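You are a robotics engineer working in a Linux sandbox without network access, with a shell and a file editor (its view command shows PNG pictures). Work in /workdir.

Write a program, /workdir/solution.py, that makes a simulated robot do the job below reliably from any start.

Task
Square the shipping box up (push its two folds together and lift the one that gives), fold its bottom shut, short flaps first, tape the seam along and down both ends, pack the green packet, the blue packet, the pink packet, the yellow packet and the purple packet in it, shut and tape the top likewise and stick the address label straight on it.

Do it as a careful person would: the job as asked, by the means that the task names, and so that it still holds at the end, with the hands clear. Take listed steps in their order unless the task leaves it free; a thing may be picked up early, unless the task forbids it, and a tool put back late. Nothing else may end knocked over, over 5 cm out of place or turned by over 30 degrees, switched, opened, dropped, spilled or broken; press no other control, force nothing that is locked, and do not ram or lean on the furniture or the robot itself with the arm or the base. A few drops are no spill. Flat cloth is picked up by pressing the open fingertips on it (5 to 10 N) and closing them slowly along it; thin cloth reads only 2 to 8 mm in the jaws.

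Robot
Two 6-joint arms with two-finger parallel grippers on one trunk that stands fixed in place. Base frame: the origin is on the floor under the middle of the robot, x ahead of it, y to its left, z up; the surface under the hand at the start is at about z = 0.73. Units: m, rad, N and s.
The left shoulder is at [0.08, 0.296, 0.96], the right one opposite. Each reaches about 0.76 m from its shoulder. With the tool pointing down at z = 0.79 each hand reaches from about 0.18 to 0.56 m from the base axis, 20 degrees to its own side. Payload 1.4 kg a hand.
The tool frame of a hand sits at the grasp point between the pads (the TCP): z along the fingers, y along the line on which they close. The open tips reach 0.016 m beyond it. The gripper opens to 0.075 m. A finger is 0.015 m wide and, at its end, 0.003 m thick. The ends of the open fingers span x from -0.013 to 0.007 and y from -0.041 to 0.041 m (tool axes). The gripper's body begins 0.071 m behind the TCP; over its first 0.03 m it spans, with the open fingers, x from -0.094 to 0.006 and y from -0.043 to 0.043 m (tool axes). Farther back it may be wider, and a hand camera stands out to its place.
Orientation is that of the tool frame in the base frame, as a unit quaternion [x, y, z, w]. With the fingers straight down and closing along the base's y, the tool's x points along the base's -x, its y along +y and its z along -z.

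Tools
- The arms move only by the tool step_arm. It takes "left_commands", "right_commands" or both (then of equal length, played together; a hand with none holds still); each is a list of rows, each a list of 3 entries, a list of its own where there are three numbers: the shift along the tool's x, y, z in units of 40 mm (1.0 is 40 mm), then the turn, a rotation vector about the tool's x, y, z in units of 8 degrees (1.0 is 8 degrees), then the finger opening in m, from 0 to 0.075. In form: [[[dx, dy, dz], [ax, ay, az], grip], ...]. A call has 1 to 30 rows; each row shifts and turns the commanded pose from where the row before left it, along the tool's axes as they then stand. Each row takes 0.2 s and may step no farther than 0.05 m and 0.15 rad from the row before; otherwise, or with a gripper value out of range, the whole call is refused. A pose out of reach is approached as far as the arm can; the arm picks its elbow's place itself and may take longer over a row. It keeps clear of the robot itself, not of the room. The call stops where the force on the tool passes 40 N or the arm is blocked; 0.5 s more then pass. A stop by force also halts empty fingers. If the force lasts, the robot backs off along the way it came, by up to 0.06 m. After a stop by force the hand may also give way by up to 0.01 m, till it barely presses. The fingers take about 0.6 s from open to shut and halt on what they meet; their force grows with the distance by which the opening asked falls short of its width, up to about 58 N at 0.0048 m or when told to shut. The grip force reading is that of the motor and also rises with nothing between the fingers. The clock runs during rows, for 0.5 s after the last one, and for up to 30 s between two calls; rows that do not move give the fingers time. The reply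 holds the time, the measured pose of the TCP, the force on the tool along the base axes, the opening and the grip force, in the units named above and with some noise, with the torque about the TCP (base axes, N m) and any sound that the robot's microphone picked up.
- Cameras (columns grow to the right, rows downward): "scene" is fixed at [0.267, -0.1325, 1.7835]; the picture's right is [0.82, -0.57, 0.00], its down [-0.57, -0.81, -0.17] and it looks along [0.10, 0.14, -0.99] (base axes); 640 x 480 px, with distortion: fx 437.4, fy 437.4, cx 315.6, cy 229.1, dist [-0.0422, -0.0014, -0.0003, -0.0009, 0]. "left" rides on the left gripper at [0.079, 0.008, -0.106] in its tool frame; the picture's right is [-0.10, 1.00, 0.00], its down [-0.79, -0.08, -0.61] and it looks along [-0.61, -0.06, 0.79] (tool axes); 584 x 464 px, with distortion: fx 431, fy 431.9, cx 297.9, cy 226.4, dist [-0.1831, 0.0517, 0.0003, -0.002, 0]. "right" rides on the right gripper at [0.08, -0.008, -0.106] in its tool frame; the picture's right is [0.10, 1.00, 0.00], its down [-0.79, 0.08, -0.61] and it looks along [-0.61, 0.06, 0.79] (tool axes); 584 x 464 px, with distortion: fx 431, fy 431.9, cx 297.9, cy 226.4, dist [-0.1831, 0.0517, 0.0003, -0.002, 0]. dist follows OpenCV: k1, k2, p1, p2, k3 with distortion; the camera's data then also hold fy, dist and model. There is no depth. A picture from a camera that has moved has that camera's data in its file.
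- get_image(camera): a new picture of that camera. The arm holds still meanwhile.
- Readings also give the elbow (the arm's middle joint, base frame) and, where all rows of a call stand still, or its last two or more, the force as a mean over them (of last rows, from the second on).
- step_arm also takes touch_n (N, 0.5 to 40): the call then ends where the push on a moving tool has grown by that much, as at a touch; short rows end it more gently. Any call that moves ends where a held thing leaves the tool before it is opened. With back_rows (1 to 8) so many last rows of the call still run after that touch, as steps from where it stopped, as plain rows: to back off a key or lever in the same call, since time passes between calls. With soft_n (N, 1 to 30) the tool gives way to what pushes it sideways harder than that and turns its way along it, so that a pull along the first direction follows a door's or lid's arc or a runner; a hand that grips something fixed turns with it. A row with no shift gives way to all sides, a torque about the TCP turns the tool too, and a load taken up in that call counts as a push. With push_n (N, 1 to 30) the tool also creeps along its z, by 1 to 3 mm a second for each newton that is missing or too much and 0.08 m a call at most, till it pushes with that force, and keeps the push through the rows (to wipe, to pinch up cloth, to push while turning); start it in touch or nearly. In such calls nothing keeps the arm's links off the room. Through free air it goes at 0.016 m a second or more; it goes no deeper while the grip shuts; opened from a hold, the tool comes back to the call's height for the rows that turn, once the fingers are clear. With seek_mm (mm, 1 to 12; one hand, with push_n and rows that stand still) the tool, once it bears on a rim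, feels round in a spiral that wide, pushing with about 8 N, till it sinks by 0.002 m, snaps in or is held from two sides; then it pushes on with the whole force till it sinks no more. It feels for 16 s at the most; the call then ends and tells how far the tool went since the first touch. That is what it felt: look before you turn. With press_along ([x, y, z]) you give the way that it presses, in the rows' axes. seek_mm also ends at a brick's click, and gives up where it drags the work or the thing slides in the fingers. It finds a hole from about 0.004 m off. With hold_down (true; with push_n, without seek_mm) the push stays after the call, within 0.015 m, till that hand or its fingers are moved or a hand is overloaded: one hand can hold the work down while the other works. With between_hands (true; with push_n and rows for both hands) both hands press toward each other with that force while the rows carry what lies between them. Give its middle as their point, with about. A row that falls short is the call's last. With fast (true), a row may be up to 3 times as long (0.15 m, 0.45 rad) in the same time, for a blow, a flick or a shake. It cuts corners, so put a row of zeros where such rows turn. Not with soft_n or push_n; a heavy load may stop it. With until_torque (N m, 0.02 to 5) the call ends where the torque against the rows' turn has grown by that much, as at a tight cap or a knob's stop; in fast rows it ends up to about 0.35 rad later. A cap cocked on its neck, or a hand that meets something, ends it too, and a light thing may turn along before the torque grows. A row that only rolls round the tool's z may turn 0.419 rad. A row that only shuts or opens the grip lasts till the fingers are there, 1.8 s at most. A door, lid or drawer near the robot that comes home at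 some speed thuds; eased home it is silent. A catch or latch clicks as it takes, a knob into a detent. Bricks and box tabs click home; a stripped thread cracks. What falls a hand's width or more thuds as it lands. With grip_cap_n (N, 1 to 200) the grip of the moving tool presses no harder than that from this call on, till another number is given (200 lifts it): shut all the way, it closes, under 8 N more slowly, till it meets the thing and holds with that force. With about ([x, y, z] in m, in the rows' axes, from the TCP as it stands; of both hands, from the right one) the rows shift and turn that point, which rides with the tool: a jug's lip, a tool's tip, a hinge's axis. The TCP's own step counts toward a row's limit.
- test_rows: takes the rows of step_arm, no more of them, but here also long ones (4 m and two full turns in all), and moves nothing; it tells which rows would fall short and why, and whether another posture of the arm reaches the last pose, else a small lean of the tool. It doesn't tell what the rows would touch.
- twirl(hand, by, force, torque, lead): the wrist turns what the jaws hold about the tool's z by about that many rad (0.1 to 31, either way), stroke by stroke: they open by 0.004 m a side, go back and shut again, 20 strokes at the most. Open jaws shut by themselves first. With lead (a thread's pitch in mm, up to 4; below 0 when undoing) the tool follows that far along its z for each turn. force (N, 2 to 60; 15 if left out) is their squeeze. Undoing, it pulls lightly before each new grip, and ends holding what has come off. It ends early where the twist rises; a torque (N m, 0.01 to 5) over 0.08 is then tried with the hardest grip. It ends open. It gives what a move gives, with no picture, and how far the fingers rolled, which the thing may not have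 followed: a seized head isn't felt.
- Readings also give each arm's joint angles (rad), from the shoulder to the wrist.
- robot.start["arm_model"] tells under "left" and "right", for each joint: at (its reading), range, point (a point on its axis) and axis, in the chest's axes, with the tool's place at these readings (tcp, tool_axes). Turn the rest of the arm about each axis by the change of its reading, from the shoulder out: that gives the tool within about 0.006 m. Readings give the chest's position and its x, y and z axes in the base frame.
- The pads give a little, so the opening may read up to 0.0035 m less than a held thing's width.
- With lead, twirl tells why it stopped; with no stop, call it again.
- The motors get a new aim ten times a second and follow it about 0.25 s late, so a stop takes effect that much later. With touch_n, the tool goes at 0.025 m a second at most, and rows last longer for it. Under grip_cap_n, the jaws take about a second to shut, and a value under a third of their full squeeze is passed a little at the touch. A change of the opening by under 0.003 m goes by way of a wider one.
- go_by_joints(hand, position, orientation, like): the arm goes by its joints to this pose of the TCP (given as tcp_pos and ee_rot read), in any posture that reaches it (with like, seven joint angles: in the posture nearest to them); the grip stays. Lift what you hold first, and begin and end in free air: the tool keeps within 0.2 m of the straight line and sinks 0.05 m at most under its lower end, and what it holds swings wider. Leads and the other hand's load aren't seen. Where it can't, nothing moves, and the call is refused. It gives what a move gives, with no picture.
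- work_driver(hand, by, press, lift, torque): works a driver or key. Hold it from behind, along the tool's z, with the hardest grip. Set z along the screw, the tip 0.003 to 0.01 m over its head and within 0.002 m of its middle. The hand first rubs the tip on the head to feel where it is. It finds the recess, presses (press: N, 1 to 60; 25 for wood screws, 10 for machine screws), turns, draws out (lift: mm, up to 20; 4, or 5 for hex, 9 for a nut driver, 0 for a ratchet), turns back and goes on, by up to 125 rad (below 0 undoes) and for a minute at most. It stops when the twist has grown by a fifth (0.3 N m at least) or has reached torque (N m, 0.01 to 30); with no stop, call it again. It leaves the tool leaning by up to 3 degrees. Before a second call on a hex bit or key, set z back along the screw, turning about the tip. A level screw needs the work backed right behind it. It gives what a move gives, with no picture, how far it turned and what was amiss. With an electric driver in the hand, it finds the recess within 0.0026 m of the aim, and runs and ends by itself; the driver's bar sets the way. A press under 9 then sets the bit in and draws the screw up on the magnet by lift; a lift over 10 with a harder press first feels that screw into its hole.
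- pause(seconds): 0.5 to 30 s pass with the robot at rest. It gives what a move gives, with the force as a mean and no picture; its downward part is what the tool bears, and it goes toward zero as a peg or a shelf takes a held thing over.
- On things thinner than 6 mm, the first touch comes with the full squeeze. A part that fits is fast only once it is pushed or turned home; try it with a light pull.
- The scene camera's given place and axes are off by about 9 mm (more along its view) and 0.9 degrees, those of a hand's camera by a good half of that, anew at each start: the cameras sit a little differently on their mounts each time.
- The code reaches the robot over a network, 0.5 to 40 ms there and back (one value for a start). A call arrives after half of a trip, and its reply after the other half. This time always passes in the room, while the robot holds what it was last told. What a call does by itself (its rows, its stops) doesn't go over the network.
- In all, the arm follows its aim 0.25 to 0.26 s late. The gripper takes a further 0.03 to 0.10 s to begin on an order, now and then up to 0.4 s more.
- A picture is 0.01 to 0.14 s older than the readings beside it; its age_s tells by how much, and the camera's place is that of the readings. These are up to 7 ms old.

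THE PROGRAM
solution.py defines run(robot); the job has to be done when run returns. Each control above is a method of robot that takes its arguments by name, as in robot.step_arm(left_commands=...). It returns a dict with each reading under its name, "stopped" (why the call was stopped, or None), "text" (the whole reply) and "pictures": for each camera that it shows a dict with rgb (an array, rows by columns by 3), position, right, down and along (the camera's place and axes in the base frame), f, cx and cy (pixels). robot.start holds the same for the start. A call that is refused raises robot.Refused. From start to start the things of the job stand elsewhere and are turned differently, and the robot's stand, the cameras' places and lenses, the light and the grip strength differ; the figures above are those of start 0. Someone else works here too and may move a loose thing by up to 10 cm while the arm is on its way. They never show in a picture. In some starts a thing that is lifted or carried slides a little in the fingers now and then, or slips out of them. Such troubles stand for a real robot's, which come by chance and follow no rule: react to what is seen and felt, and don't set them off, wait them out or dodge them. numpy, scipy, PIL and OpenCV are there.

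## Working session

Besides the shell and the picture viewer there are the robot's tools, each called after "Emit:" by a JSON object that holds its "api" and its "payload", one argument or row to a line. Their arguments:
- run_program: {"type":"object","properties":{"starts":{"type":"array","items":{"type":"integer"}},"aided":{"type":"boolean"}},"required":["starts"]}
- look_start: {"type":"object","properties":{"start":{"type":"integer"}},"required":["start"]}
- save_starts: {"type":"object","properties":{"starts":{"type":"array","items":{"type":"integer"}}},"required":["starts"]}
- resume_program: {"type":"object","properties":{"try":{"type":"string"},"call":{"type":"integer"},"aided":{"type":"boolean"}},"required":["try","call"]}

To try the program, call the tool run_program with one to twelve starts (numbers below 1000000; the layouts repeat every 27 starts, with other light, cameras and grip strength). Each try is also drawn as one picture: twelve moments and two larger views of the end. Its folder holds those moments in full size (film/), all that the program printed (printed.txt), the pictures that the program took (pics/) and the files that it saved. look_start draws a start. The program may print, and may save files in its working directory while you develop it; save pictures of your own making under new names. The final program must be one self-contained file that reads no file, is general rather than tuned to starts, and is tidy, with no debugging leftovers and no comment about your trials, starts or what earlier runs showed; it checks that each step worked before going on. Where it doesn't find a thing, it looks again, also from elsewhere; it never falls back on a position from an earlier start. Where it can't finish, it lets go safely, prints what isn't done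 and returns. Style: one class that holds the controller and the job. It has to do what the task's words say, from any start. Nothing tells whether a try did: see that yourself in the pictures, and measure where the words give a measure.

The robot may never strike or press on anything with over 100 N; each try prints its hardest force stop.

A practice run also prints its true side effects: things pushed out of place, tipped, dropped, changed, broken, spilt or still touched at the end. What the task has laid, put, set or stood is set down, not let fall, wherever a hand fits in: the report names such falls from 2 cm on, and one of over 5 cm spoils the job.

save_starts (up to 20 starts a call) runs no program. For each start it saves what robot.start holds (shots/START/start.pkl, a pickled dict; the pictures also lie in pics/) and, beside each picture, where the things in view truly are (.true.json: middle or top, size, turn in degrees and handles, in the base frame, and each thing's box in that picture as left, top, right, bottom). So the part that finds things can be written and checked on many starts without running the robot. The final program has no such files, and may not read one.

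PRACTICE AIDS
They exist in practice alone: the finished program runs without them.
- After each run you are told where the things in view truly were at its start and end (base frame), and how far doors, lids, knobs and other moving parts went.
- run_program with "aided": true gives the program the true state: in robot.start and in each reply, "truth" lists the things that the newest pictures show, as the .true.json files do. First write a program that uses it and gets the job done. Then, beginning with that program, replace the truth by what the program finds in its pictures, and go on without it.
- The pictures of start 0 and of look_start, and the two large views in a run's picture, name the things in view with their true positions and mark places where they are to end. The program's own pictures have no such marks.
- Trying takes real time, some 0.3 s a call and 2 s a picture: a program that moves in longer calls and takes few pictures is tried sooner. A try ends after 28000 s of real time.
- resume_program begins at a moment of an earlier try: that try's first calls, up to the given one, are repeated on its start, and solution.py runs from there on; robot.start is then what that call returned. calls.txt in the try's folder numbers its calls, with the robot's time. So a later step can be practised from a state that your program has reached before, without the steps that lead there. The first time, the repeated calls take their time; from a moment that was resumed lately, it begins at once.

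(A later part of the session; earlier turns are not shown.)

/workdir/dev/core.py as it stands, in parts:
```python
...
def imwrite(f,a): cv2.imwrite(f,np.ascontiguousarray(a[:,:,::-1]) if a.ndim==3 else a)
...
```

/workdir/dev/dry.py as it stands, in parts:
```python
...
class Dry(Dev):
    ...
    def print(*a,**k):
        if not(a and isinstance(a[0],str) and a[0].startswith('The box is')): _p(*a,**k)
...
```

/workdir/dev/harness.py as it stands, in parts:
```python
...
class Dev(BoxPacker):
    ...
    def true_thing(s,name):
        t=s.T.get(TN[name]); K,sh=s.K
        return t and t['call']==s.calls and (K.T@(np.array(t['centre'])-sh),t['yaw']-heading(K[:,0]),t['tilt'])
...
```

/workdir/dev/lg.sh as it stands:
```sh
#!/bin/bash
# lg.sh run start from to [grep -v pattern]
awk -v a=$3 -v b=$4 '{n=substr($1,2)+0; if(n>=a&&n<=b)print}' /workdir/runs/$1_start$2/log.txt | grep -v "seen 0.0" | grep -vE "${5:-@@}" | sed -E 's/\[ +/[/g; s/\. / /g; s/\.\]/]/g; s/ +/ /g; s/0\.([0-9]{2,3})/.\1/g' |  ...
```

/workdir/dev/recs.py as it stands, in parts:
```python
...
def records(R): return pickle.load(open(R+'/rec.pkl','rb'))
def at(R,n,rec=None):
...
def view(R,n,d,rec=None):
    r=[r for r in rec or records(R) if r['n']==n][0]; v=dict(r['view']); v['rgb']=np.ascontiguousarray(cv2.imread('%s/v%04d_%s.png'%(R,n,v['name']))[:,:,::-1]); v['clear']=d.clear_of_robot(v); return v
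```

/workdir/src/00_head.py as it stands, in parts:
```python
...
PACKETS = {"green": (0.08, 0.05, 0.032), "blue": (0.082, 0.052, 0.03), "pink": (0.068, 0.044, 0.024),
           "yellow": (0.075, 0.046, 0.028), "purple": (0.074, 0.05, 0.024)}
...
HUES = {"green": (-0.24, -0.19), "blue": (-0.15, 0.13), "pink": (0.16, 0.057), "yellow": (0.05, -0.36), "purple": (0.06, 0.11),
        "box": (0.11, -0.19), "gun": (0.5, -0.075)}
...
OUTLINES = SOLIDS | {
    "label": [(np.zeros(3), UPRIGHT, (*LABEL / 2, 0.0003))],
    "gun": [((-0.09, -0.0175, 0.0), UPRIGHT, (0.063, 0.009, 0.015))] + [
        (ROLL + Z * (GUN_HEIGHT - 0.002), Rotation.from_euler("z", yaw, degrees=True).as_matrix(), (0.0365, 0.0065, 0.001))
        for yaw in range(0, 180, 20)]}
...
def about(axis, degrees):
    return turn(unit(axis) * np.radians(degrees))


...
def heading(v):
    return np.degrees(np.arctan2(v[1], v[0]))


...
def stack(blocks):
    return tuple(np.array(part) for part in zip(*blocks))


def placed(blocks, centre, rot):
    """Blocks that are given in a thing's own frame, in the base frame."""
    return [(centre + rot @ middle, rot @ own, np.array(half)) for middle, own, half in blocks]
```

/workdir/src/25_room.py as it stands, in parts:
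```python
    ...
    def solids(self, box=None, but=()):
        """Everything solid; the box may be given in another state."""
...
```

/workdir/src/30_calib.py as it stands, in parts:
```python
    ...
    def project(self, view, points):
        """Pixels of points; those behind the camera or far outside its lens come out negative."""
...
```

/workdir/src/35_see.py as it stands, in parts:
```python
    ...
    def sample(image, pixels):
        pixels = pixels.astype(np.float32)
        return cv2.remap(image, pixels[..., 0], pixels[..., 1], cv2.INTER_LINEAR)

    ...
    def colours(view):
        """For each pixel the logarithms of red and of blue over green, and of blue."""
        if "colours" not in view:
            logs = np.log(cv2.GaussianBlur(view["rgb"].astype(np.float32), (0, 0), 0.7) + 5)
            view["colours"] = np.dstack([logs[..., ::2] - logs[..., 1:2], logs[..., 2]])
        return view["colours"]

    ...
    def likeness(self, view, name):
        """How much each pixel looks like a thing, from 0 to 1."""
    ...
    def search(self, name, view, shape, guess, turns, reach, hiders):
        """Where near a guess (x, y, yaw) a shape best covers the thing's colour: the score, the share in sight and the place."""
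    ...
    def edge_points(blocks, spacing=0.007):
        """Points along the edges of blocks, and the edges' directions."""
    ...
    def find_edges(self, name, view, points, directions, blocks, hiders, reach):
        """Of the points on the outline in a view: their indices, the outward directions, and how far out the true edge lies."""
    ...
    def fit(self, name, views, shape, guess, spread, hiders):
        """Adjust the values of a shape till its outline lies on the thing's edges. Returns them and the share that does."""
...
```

View /workdir/v/m.png

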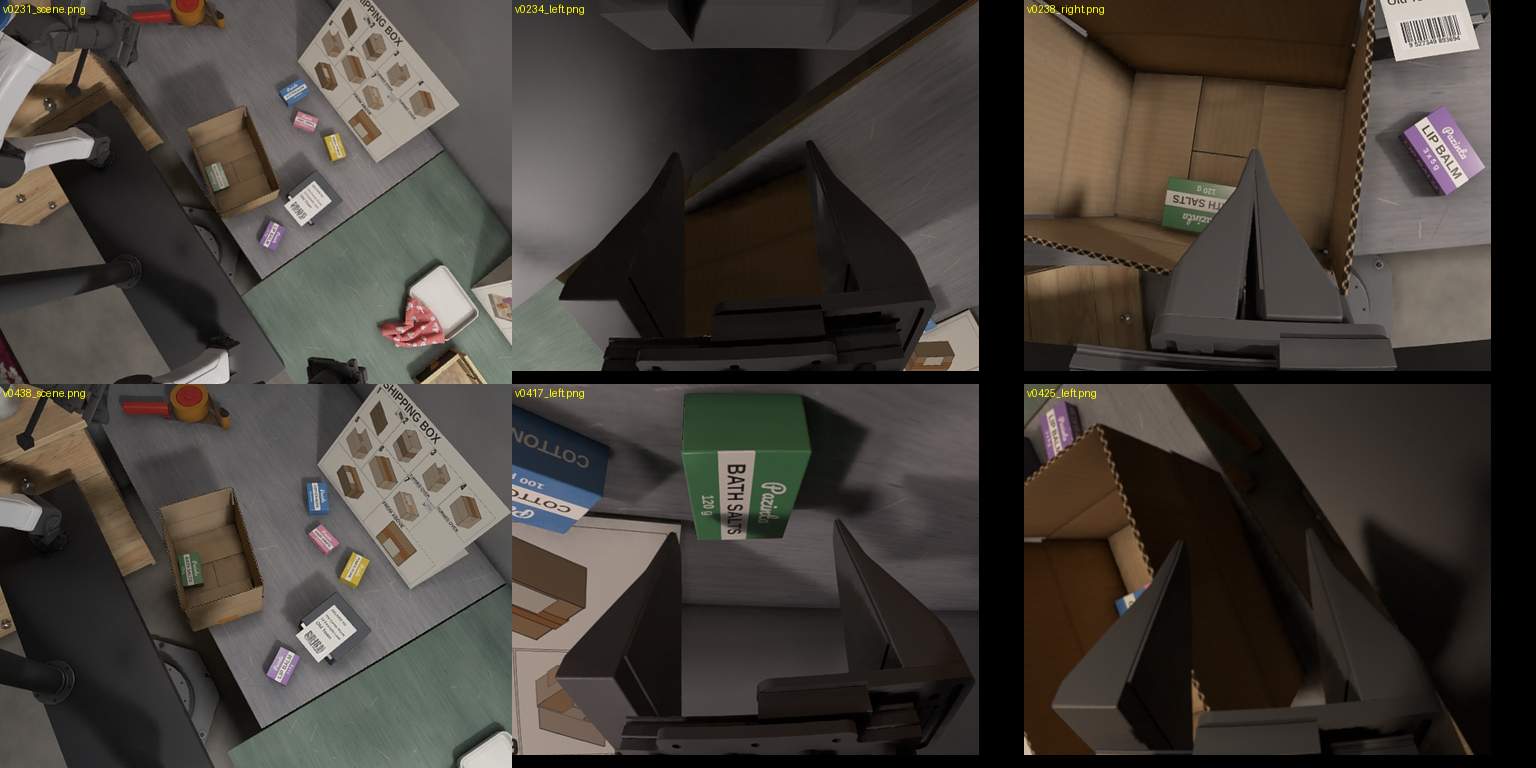

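```bash
cd /workdir; cat dev/recs.py; cat > /tmp/t4.py <<'EOF'
exec(open('/workdir/dev/recs.py').read())
for R,n in (('runs/055_start17',417),('runs/055_start17',425),('runs/055_start17',413),('runs/055_start0',218),('runs/055_start9',584)):
  try:
    d=at(R,n); v=view(R,n,d)
  except Exception as e: print(R,n,e); continue
  print(R,n,v['name'],d.grey[v['name']])
  for name in PACKETS:
    if name not in d.things: continue
    c,rot=d.things[name]; L,W,H=PACKETS[name]
    g=np.stack(np.meshgrid(np.linspace(-.42,.42,20)*L,np.linspace(-.42,.42,14)*W,[H/2]),-1).reshape(-1,1,3)@rot.T+c
    px=d.project(v,g); ok=(d.sample(v['clear'],px)==255)[:,0]
    if ok.mean()<0.5: continue
    col=(d.sample(d.colours(v),px)[:,0]-d.grey[v['name']])[ok]; s=np.hypot(col[:,0],col[:,1]); m=s>np.percentile(s,55)
    print('   ',name,np.median(col[m],0).round(2),'angle %.0f vs %.0f'%(heading(np.median(col[m],0)),heading(HUES[name])),'like %.2f'%d.sample(d.likeness(v,name),px)[ok].mean())
EOF
python3 /tmp/t4.py
```

```text
import sys,glob,pickle,os
os.environ['OMP_NUM_THREADS']=os.environ['OPENBLAS_NUM_THREADS']='1'
exec(compile(''.join(open(f).read() for f in sorted(glob.glob('/workdir/src/*.py')))+open('/workdir/dev/harness.py').read(),'sol','exec'))
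DRY=True
class Stub:
    Refused=ValueError
    start=pickle.load(open('/workdir/shots/0/start.pkl','rb'))
def records(R): return pickle.load(open(R+'/rec.pkl','rb'))
def at(R,n,rec=None):
    "a Dev as it stood after call n of a run"
    rec=[r for r in rec or records(R) if r['n']<=n]; cwd=os.getcwd(); os.chdir('/tmp'); d=Dev(Stub()); os.chdir(cwd); d.out=sys.stdout
    S=pickle.load(open(R+'/ck_end.pkl','rb')); S.update(rec[-1]['snap'])
    d.__dict__.update({k:unplain(v) for k,v in S.items() if k not in d.SKIP}); d.state=[x for x in rec if 'left_tcp_pos' in x['reply']][-1]['reply']
    d.cargo={h:np.zeros((0,5)) for h in HANDS}
    if d.holding['left']=='gun': d.hold_gun(*d.gun_hold)
    for r in rec[-3:]: d.calls=r['n']; d.see(r['reply'])
    return d
def view(R,n,d,rec=None):
    r=[r for r in rec or records(R) if r['n']==n][0]; v=dict(r['view']); v['rgb']=np.ascontiguousarray(cv2.imread('%s/v%04d_%s.png'%(R,n,v['name']))[:,:,::-1]); v['clear']=d.clear_of_robot(v); return v
runs/055_start17 417 left [0.084 0.001 4.538]
    green [-0.53 -0.41 -0.46] angle -142 vs -142 like 0.75
runs/055_start17 425 left [0.084 0.001 4.538]
    green [-0.53 -0.41 -0.41] angle -142 vs -142 like 0.59
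    blue [-0.35  0.29  0.46] angle 141 vs 139 like 0.65
runs/055_start17 413 scene [0.023 0.001 4.546]
    green [-0.46 -0.37 -0.18] angle -141 vs -142 like 0.68
    blue [-0.38  0.29  0.42] angle 143 vs 139 like 0.68
runs/055_start0 218 left [ 0.059 -0.021  4.625]
    green [-0.47 -0.38 -0.44] angle -141 vs -142 like 0.65
runs/055_start9 584 left [ 0.114 -0.091  4.609]
    yellow [ 0.09 -0.57 -0.09] angle -81 vs -82 like 0.41
```

```bash
cd /workdir; sed -n 59,70p dev/core.py; cat >> dev/recs.py <<'EOF'
def show_fit(b,name,view,blocks,hiders,s=2,reach=0.005,pad=25):
    pts,dirs=b.edge_points(blocks); i,sd,off,w=b.find_edges(name,view,pts,dirs,stack(blocks),stack(hiders),reach)
    im=(255*(view['rgb']/255)**0.7).astype('u1'); im[view['clear']==0]//=2; im=cv2.resize(im,None,fx=s,fy=s,interpolation=cv2.INTER_CUBIC)
    for p,q,ww in zip(b.project(view,pts[i]),b.project(view,pts[i]+sd*off[:,None]),w):
        cv2.circle(im,tuple(((p+.5)*s).astype(int)),1,(0,0,255),-1); cv2.circle(im,tuple(((q+.5)*s).astype(int)),2,(255,int(255*ww),0),-1)
    P=b.project(view,pts); P=P[(P>-90).all(1)]
    if len(P):
        lo=np.maximum((P.min(0)-pad)*s,0).astype(int); hi=((P.max(0)+pad)*s).astype(int); im=im[lo[1]:hi[1],lo[0]:hi[0]]
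    return im[:,:,::-1]
def sheet(ims,h=300,f='/workdir/v/m.png'):
    ims=[cv2.resize(i,None,fx=h/i.shape[0],fy=h/i.shape[0]) for i in ims if i.size]; cv2.imwrite(f,np.hstack(ims))
EOF
cat > /tmp/t4.py <<'EOF'
exec(open('/workdir/dev/recs.py').read())
ims=[]
for R,ns,name in (('runs/055_start17',(416,417),'green'),('runs/055_start9',(583,584),'yellow')):
    rec=records(R); d=at(R,ns[1],rec); V=[view(R,n,d,rec) for n in ns]; c,rot=d.things[name]; hid=d.solids(but=[name])
    shape=lambda x,y,yaw: placed(OUTLINES[name],np.array([x,y,c[2]]),about(Z,yaw)@rot)
    for v in V:
        print(v['name'],d.search(name,v,shape,(*c[:2],0),[0],0.01,hid), d.fit(name,[v],shape,[*c[:2],0],[.01,.01,8],hid))
        ims.append(show_fit(d,name,v,shape(*c[:2],0),hid))
    print(d.fit(name,V,shape,[*c[:2],0],[.01,.01,8],hid),d.true_thing(name),c)
sheet(ims)
EOF
python3 /tmp/t4.py; W=200 dev/lg.sh 055 9 579 590 "see box|travel|T box"
```

```text
def show_fit(b,name,view,blocks,hiders,s=2,reach=0.005,pad=25):
    pts,dirs=b.edge_points(blocks); i,sd,off,w=b.find_edges(name,view,pts,dirs,stack(blocks),stack(hiders),reach)
    im=(255*(view['rgb']/255)**0.7).astype('u1'); im[view['clear']==0]//=2; im=cv2.resize(im,None,fx=s,fy=s,interpolation=cv2.INTER_CUBIC)
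    for p,q,ww in zip(b.project(view,pts[i]),b.project(view,pts[i]+sd*off[:,None]),w):
        P,Q=(tuple(np.round(((x+.5)*s-.5)*16).astype(int)) for x in(p,q))
        cv2.line(im,P,Q,(255,0,0),1,cv2.LINE_AA,4); cv2.circle(im,P,16,(0,255,0) if ww>0.5 else (255,0,255),-1,cv2.LINE_AA,4)
    px=b.project(view,pts); px=px[px[:,0]>-90]
    if not len(px) or pad is None: return im
    lo=np.maximum(px.min(0)-pad,0).astype(int)*s; hi=np.maximum(px.max(0)+pad,1).astype(int)*s
    return im[lo[1]:hi[1],lo[0]:hi[0]]
TOURS=(27,28,32,34,37,42,47,48,52)
def tile(ims,cols):
scene (np.float64(0.18663813410578547), np.float64(0.44084507042253523), array([0.663, 0.27 , 0.   ])) (array([0.662, 0.273, 0.496]), np.float32(0.4))
left (np.float64(0.26820022060736587), np.float64(0.6349583828775267), array([0.672, 0.27 , 0.   ])) (array([ 0.666,  0.264, -2.203]), np.float32(0.46765164))
(array([0.662, 0.271, 1.939]), np.float32(0.32105994)) (array([0.664, 0.27 , 0.746]), np.float64(17.776201146416625), 0) [0.663 0.27  0.746]
scene (np.float64(8.673617379884035e-17), np.float64(0.0), array([ 0.658, -0.096,  0.   ])) (array([ 0.649, -0.126,  0.   ]), np.float64(0.0))
left (np.float64(0.22007172837267738), np.float64(0.8300248138957816), array([ 0.649, -0.126, -3.   ])) (array([ 0.648, -0.128, -1.376]), np.float32(0.82903135))
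(array([ 0.648, -0.128, -1.376]), np.float64(0.8290313324241927)) (array([ 0.649, -0.127,  0.744]), np.float64(-77.56559287268033), 0) [ 0.649 -0.126  0.744]
#579 see pink 2 .01 no merit 1.51 seen .41 off [-16 -9 0] err [11 5 -8] 1
#579 see pink 2 0.5 SURE merit 2.03 seen .41 off [-15 -8 0] err [11 6 -15] 0
#579 STEP 8 packing the yellow packet t=1359 cpu=338
#580 APPROACH drag yellow left .70 [-0 .01 68.09 -61.68 55.94 26.64]
#584 see yellow 2 .01 no merit 1.94 seen .83 off [-1 -2 0] err [-1 -1 0] -1
#584 see yellow 2 0.5 no merit 2.06 seen .82 off [-1 -2 0] err [-1 -1 0] -1
#584 SETBACK not where it was: yellow confirm < approach < approach < drag < fetch < pack
#585 recover 1382.2 |l [.642 -.11 .781] e[-4 2 -11] 0.9d F[-2 2 1] g20.2/0 |r [.261 -.398 1.073] e[-3 1 1] 0.1d F[1 -0 -1] g75.2/0 
#586 recover 1383.4 |l [.634 -.091 .817] e[-2 2 -9] 1.1d F[-1 1 1] g20.2/0 
#589 APPROACH drag yellow right .98 [0 0 -11.48 -13.2 30.2 16.21]
```

View /workdir/v/m.png

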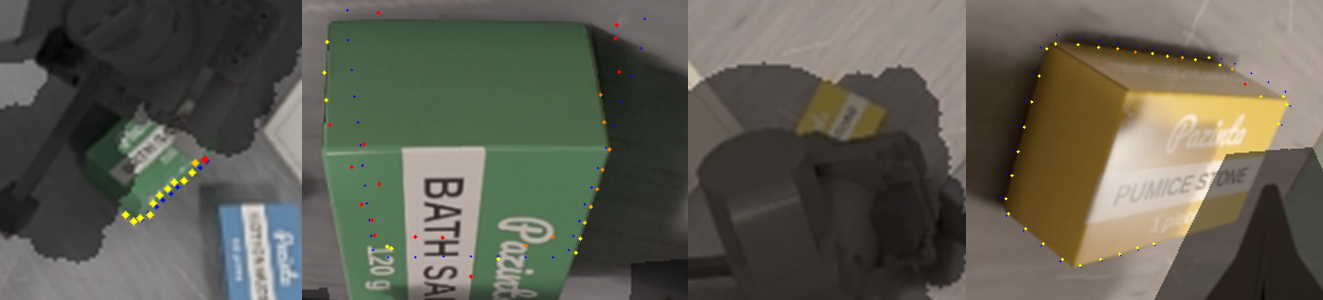

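```bash
cd /workdir; W=170 dev/lg.sh 055 17 415 416; sed -n 3,17p src/30_calib.py; W=170 dev/lg.sh 055 9 92 93; W=170 dev/lg.sh 055 9 114 116;  W=170 dev/lg.sh 055 10 84 87; W=170 dev/lg.sh 055 22 148 150; W=170 dev/lg.sh 055 9 768 774
```

```text
#415 travel 943.0 |l [.665 .269 .81 ] e[5 1 4] 1.5d F[-0 0 -0] g71.6/0 
    def camera_pose(self, name, q=None):
        place, rot = self.mount[name]
        if name == "scene":
            return place, rot
        tcp, tool = self.pose_at(name, self.joints(name) if q is None else q)
        return tcp + tool @ place, tool @ rot

    def look(self, name):
        """A new picture, with the calibrated place of its camera."""
        place, rot = self.camera_pose(name)
        view = dict(name=name, rgb=np.ascontiguousarray(self.robot.get_image(camera=name)["pictures"][name]["rgb"]),
                    place=place, rot=rot, q=None if name == "scene" else self.joints(name))
        return dict(view, clear=self.clear_of_robot(view))

    def project(self, view, points):
#92 travel 245.9 |r [.312 .093 1.035] e[-1 -3 -4] 0.7d F[-0 -0 1] g40.1/0 
#93 see box 1 .01 SURE merit 2.18 seen .76 off [-0 -4 0] err [-2 -2 0] rot[0 -0 1] skew 90/92
#93 SETBACK not where it was: box confirm < approach < approach < steer < bring_box < seal
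#114 travel 322.2 |l [.423 .629 .826] e[2 -1 1] 0.5d F[-1 0 1] g50.1/0 
#116 see gun 2 .01 SURE merit 2.35 seen .66 off [-1 1 0] err [-3 -1 0] 1
#116 see box 1 .01 SURE merit 2.12 seen .63 off [-4 15 0] err [0 -2 0] rot[-0 0 0] skew 90/91
#116 see pink 1 .01 no merit 1.47 seen .31 off [-0 -0 0] err [-1 -0 0] 1
#116 SETBACK not where it was: box confirm < approach < approach < take_gun < seal
#84 see box 1 .01 SURE merit 1.67 seen .92 off [0 -0 0] err [-7 -2 2] rot[-0 2 0] skew 95/95
#84 T box [.387 .145 .864] d[7 2 -2] rot[0 -2 -0] skew 95 0 -0 0 0
#84 APPROACH fold_short box right 1.00 [153.42 23.79 5.43 49.81 2.94 -2.16 -1.53 .52] left 1.00 [167.37 1.79 49.82 55.77 18.57 -12.53 -13.55 -4.95]
#85 travel 198.2 |r [.38 -.016 .988] e[-0 -1 -0] 0.4d F[0 0 -0] g0.0/39 
#86 travel 205.6 |l [.38 0.3 .989] e[-1 -0 -0] 0.2d F[0 -0 -0] g0.3/38 
#87 see box 1 .01 no merit 1.61 seen .96 off [0 0 0] err [-7 -2 2] rot[-0 2 0] skew 95/95
#87 see box 1 .15 no merit 1.57 seen .95 off [0 0 0] err [-7 -2 2] rot[-0 2 0] skew 96/95
#87 SETBACK not where it was: box confirm < approach < approach < fold_short < seal
#148 travel 390.9 |l [.432 .63 .826] e[-3 3 1] 0.3d F[1 -0 -2] g50.1/0 
#150 see gun 2 .01 SURE merit 2.37 seen .96 off [11 -8 0] err [2 -2 0] 0
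#150 see box 1 .01 no merit 1.63 seen .23 off [-28 -10 0] err [-22 -14 0] rot[0 0 0] skew 90/89
#150 SETBACK not where it was: gun confirm < approach < approach < take_gun < seal
#768 stick_label 1888.8 |l [.424 .178 .853] e[-1 3 4] 0.5d F[0 -1 -8] g39.5/0 
#768 T box [.409 .112 .782] d[1 0 -0] rot[-0 -0 -0] skew 89 90 91 90 90 la[-7 37 98] 89/0
#769 stick_label 1890.8 |l [.424 .178 .872] e[0 3 -2] 1.0d F[1 -0 -0] g39.7/0 
#769 T box [.409 .112 .782] d[1 0 -0] rot[-0 -0 -0] skew 89 90 91 90 90 la[-7 37 98] 89/0
#770 see label 1 .01 SURE merit 1.63 seen .75 off [9 -27 0] err [12 -20 -0] 1
#770 see box 1 .01 SURE merit 2.41 seen .48 off [-0 0 0] err [-1 -0 0] rot[0 0 0] skew 90/89
#770 T box [.409 .112 .782] d[1 0 -0] rot[-0 -0 -0] skew 89 90 91 90 90 la[-7 37 98] 89/0
#770 STEP 13 putting the gun back t=1891 cpu=471
#771 see box 1 .01 SURE merit 2.38 seen .48 off [-0 0 0] err [-1 -0 0] rot[0 0 0] skew 90/89
#771 T box [.409 .112 .782] d[1 0 -0] rot[-0 -0 -0] skew 89 90 91 90 90 la[-7 37 98] 89/0
#771 APPROACH take_gun gun left 1.00 [20]
#772 travel 1896.2 |l [.428 .633 .825] e[3 1 1] 0.6d F[0 0 -0] g49.7/0 
#774 see gun 2 .01 SURE merit 2.18 seen .60 off [-4 2 0] err [-3 -0 0] 1
#774 see box 1 .01 SURE merit 2.35 seen .62 off [-1 -0 0] 
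#774 see label 1 .01 SURE merit 1.72 seen 1.00 off [-13 18 0] err [-1 -2 -0] 0
#774 SETBACK not where it was: label confirm < approach < approach < take_gun < return_gun
```

```bash
cd /workdir; W=175 dev/lg.sh 055 9 618 678 "see box|travel|T box \S+ \S+ \S+ \S+ \S+ \S+ \S+ \S+ \S+ skew [0-9]+ \S+ \S+ \S+ \S+$|see (pink|yellow|blue|green|gun)" | sed -E 's/T box.*skew [0-9]+ \S+ \S+ \S+ \S+/T/'
```

```text
#618 T gr[5 59 15] 0/3 bl[3 -55 15] -2/0 pi[-5 -12 20] -2/90 ye[-3 45 44] 89/3
#618 STEP 9 packing the purple packet t=1459 cpu=373
#619 T gr[5 59 15] 1/3 bl[3 -55 15] -1/0 pi[-5 -12 20] -1/90 ye[-3 45 44] 90/3
#619 APPROACH grasp purple right .62 [-29.74 -5.33 4.23]
#622 see purple 2 .01 SURE merit 1.88 seen .98 off [1 -1 0] err [2 -0 0] 1
#623 grasp 1475.0 |r [.377 -.19 .766] e[-12 10 13] 4.9d F[6 3 -9] g71.5/0 
#623 T
#624 grasp 1480.8 |r [.396 -.189 .767] e[6 11 14] 5.1d F[1 -1 -5] g0.1/46 
#624 T
#624 SETBACK the fingers have missed the purple packet grasp < fetch < pack
#625 recover 1482.3 |l [.259 .396 1.076] e[-0 -1 3] 0.5d F[1 0 -1] g28.2/0 |r [0.4 -.185 .771] e[5 4 4] 1.7d F[-2 -3 2] g19.9/0 
#625 T
#626 recover 1483.4 |r [.386 -.199 .805] e[-4 3 -3] 0.6d F[-3 -3 3] g19.9/0 
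#626 T
#629 see purple 1 .01 SURE merit 2.33 seen .77 off [24 1 0] err [1 -0 0] 1
#629 T gr[5 59 15] 0/3 bl[3 -55 15] -2/0 pi[-5 -12 20] -2/90 ye[-3 45 44] 89/3
#629 APPROACH drag purple left 1.00 [0 0 119.42 -3.65 35.89 51.74]
#632 see purple 2 .01 SURE merit 1.69 seen .28 off [-0 -3 0] err [0 -4 0] 1
#633 drag 1508.3 |l [.404 -.193 .768] e[-3 -2 1] 0.8d F[1 0 -4] g0.0/46 
#633 T
#634 drag 1511.7 |l [.387 -.267 .782] e[-4 1 -6] 0.8d F[-0 1 0] g0.0/46 
#634 T
#637 see purple 1 .01 SURE merit 2.15 seen .76 off [15 45 0] err [0 1 0] -0
#637 T gr[5 59 15] 0/3 bl[3 -55 15] -2/0 pi[-5 -12 20] -2/90 ye[-3 45 44] 89/3
#637 APPROACH drag purple left 1.00 [-0 -0 21.08 -27.08 43.5 51.47]
#640 see purple 2 .01 SURE merit 2.18 seen .66 off [1 2 0] err [2 2 0] -0
#641 drag 1532.0 |l [.405 -.222 .767] e[-3 1 1] 0.8d F[1 -0 -4] g0.0/46 
#641 T
#642 drag 1534.5 |l [.374 -.241 .777] e[-2 7 -11] 1.7d F[-1 0 1] g0.0/46 
#642 T
#643 see purple 1 .01 SURE merit 1.49 seen .56 off [29 23 0] err [-0 -1 0] -0
#645 T gr[5 59 15] 0/3 bl[3 -55 15] -2/0 pi[-5 -12 20] -2/90 ye[-3 45 44] 89/3
#645 APPROACH drag purple left 1.00 [0 -0 81.96 -39.1 5.45 54.29]
#648 see purple 2 .01 SURE merit 2.06 seen .52 off [2 -2 0] err [2 -2 0] 0
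#649 drag 1555.2 |l [.404 -.225 .765] e[-2 -1 0] 0.8d F[1 -0 -3] g0.0/46 
#649 T
#650 drag 1557.7 |l [.374 -.245 .782] e[-1 4 -6] 0.7d F[-0 0 -0] g0.0/46 
#650 T
#651 see purple 1 .01 SURE merit 1.51 seen .68 off [26 23 0] err [-0 1 0] 3
#651 T gr[5 59 15] 0/3 bl[3 -55 15] -2/0 pi[-5 -12 20] -2/90 ye[-3 45 44] 89/3
#651 APPROACH drag purple left 1.00 [-0 0 9.15 -6.98 42.71 34.2 ]
#655 drag 1564.5 |l [.401 -.223 .765] e[-4 2 -1] 0.8d F[2 -2 -5] g0.0/46 
#655 T
#656 drag 1567.0 |l [.371 -.237 .787] e[2 3 -4] 1.0d F[-1 0 1] g0.0/46 
#656 T
#659 see purple 1 .01 SURE merit 2.23 seen 1.00 off [12 3 0] err [0 0 0] -0
#659 T gr[5 59 15] 0/3 bl[3 -55 15] -2/0 pi[-5 -12 20] -2/90 ye[-3 45 44] 89/3
#659 APPROACH grasp purple right -2.99 [-35 -18 12]
#659 SETBACK there is no room to get at the purple packet approach < approach < grasp < fetch < pack
#660 recover 1577.1 |l [.26 .397 1.073] e[-1 -1 0] 0.4d F[0 -0 0] g19.9/0 |r [.259 -.396 1.072] e[-4 3 -2] 0.3d F[0 -0 -1] g27.8/0 
#660 T
#663 T gr[5 59 15] 0/3 bl[3 -55 15] -2/0 pi[-5 -12 20] -2/90 ye[-3 45 44] 89/3
#663 APPROACH grasp purple right .96 [-12.16 -.31 .44]
#666 see purple 2 .01 SURE merit 2.36 seen 1.00 off [1 1 0] err [1 1 0] -1
#667 grasp 1590.6 |r [.382 -.242 .753] e[-3 3 -2] 0.2d F[-1 -1 2] g71.6/0 
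#667 T
#668 grasp 1593.3 |r [.38 -.242 .751] e[-5 3 -4] 0.5d F[-1 -2 3] g49.0/18 
#668 T
#669 grasp 1594.5 |r [.385 -.242 .799] e[-0 2 -1] 0.3d F[-1 -1 2] g49.0/18 
#669 T purple in hand [-2 -0 9] yaw 73 tilt 0
#672 set_down 1606.9 |r [.366 .089 .845] e[-1 3 -1] 0.2d F[1 0 -0] g49.0/18 
#672 T purple in hand [-2 1 11] yaw -13 tilt 12 gr[5 59 15] 0/3 bl[3 -55 15] -2/0 pi[-5 -12 20] -2/90 ye[-3 45 44
#673 set_down 1608.9 |r [.377 .097 .808] e[2 5 2] 0.9d F[0 -0 -1] g49.4/9 
#673 T purple in hand [-4 1 11] yaw -12 tilt 11 gr[5 59 15] 0/3 bl[3 -55 15] -2/0 pi[-5 -12 20] -2/90 ye[-3 45 44
#674 set_down 1611.5 |r [.377 .097 .808] e[2 5 2] 0.7d F[1 -0 -1] g58.4/0 
#674 T gr[5 59 15] 0/3 bl[3 -55 15] -2/0 pi[-5 -12 20] -2/90 ye[-3 45 44] 89/3 pu[4 -41 51] 89/12
#675 fetch 1614.0 |r [.332 .061 .979] e[-2 2 -4] 0.2d F[-0 -0 0] g58.4/0 
#675 T gr[5 60 15] 0/3 bl[3 -55 15] -2/0 pi[-5 -12 20] -2/90 ye[-3 46 44] 89/3 pu[0 -40 51] -87/13
#678 T gr[5 59 15] 0/3 bl[3 -55 15] -2/0 pi[-5 -12 20] -2/90 ye[-3 45 44] 89/3 pu[-0 -41 51] -87/13
#678 STEP 10 sealing the top t=1620 cpu=422
```

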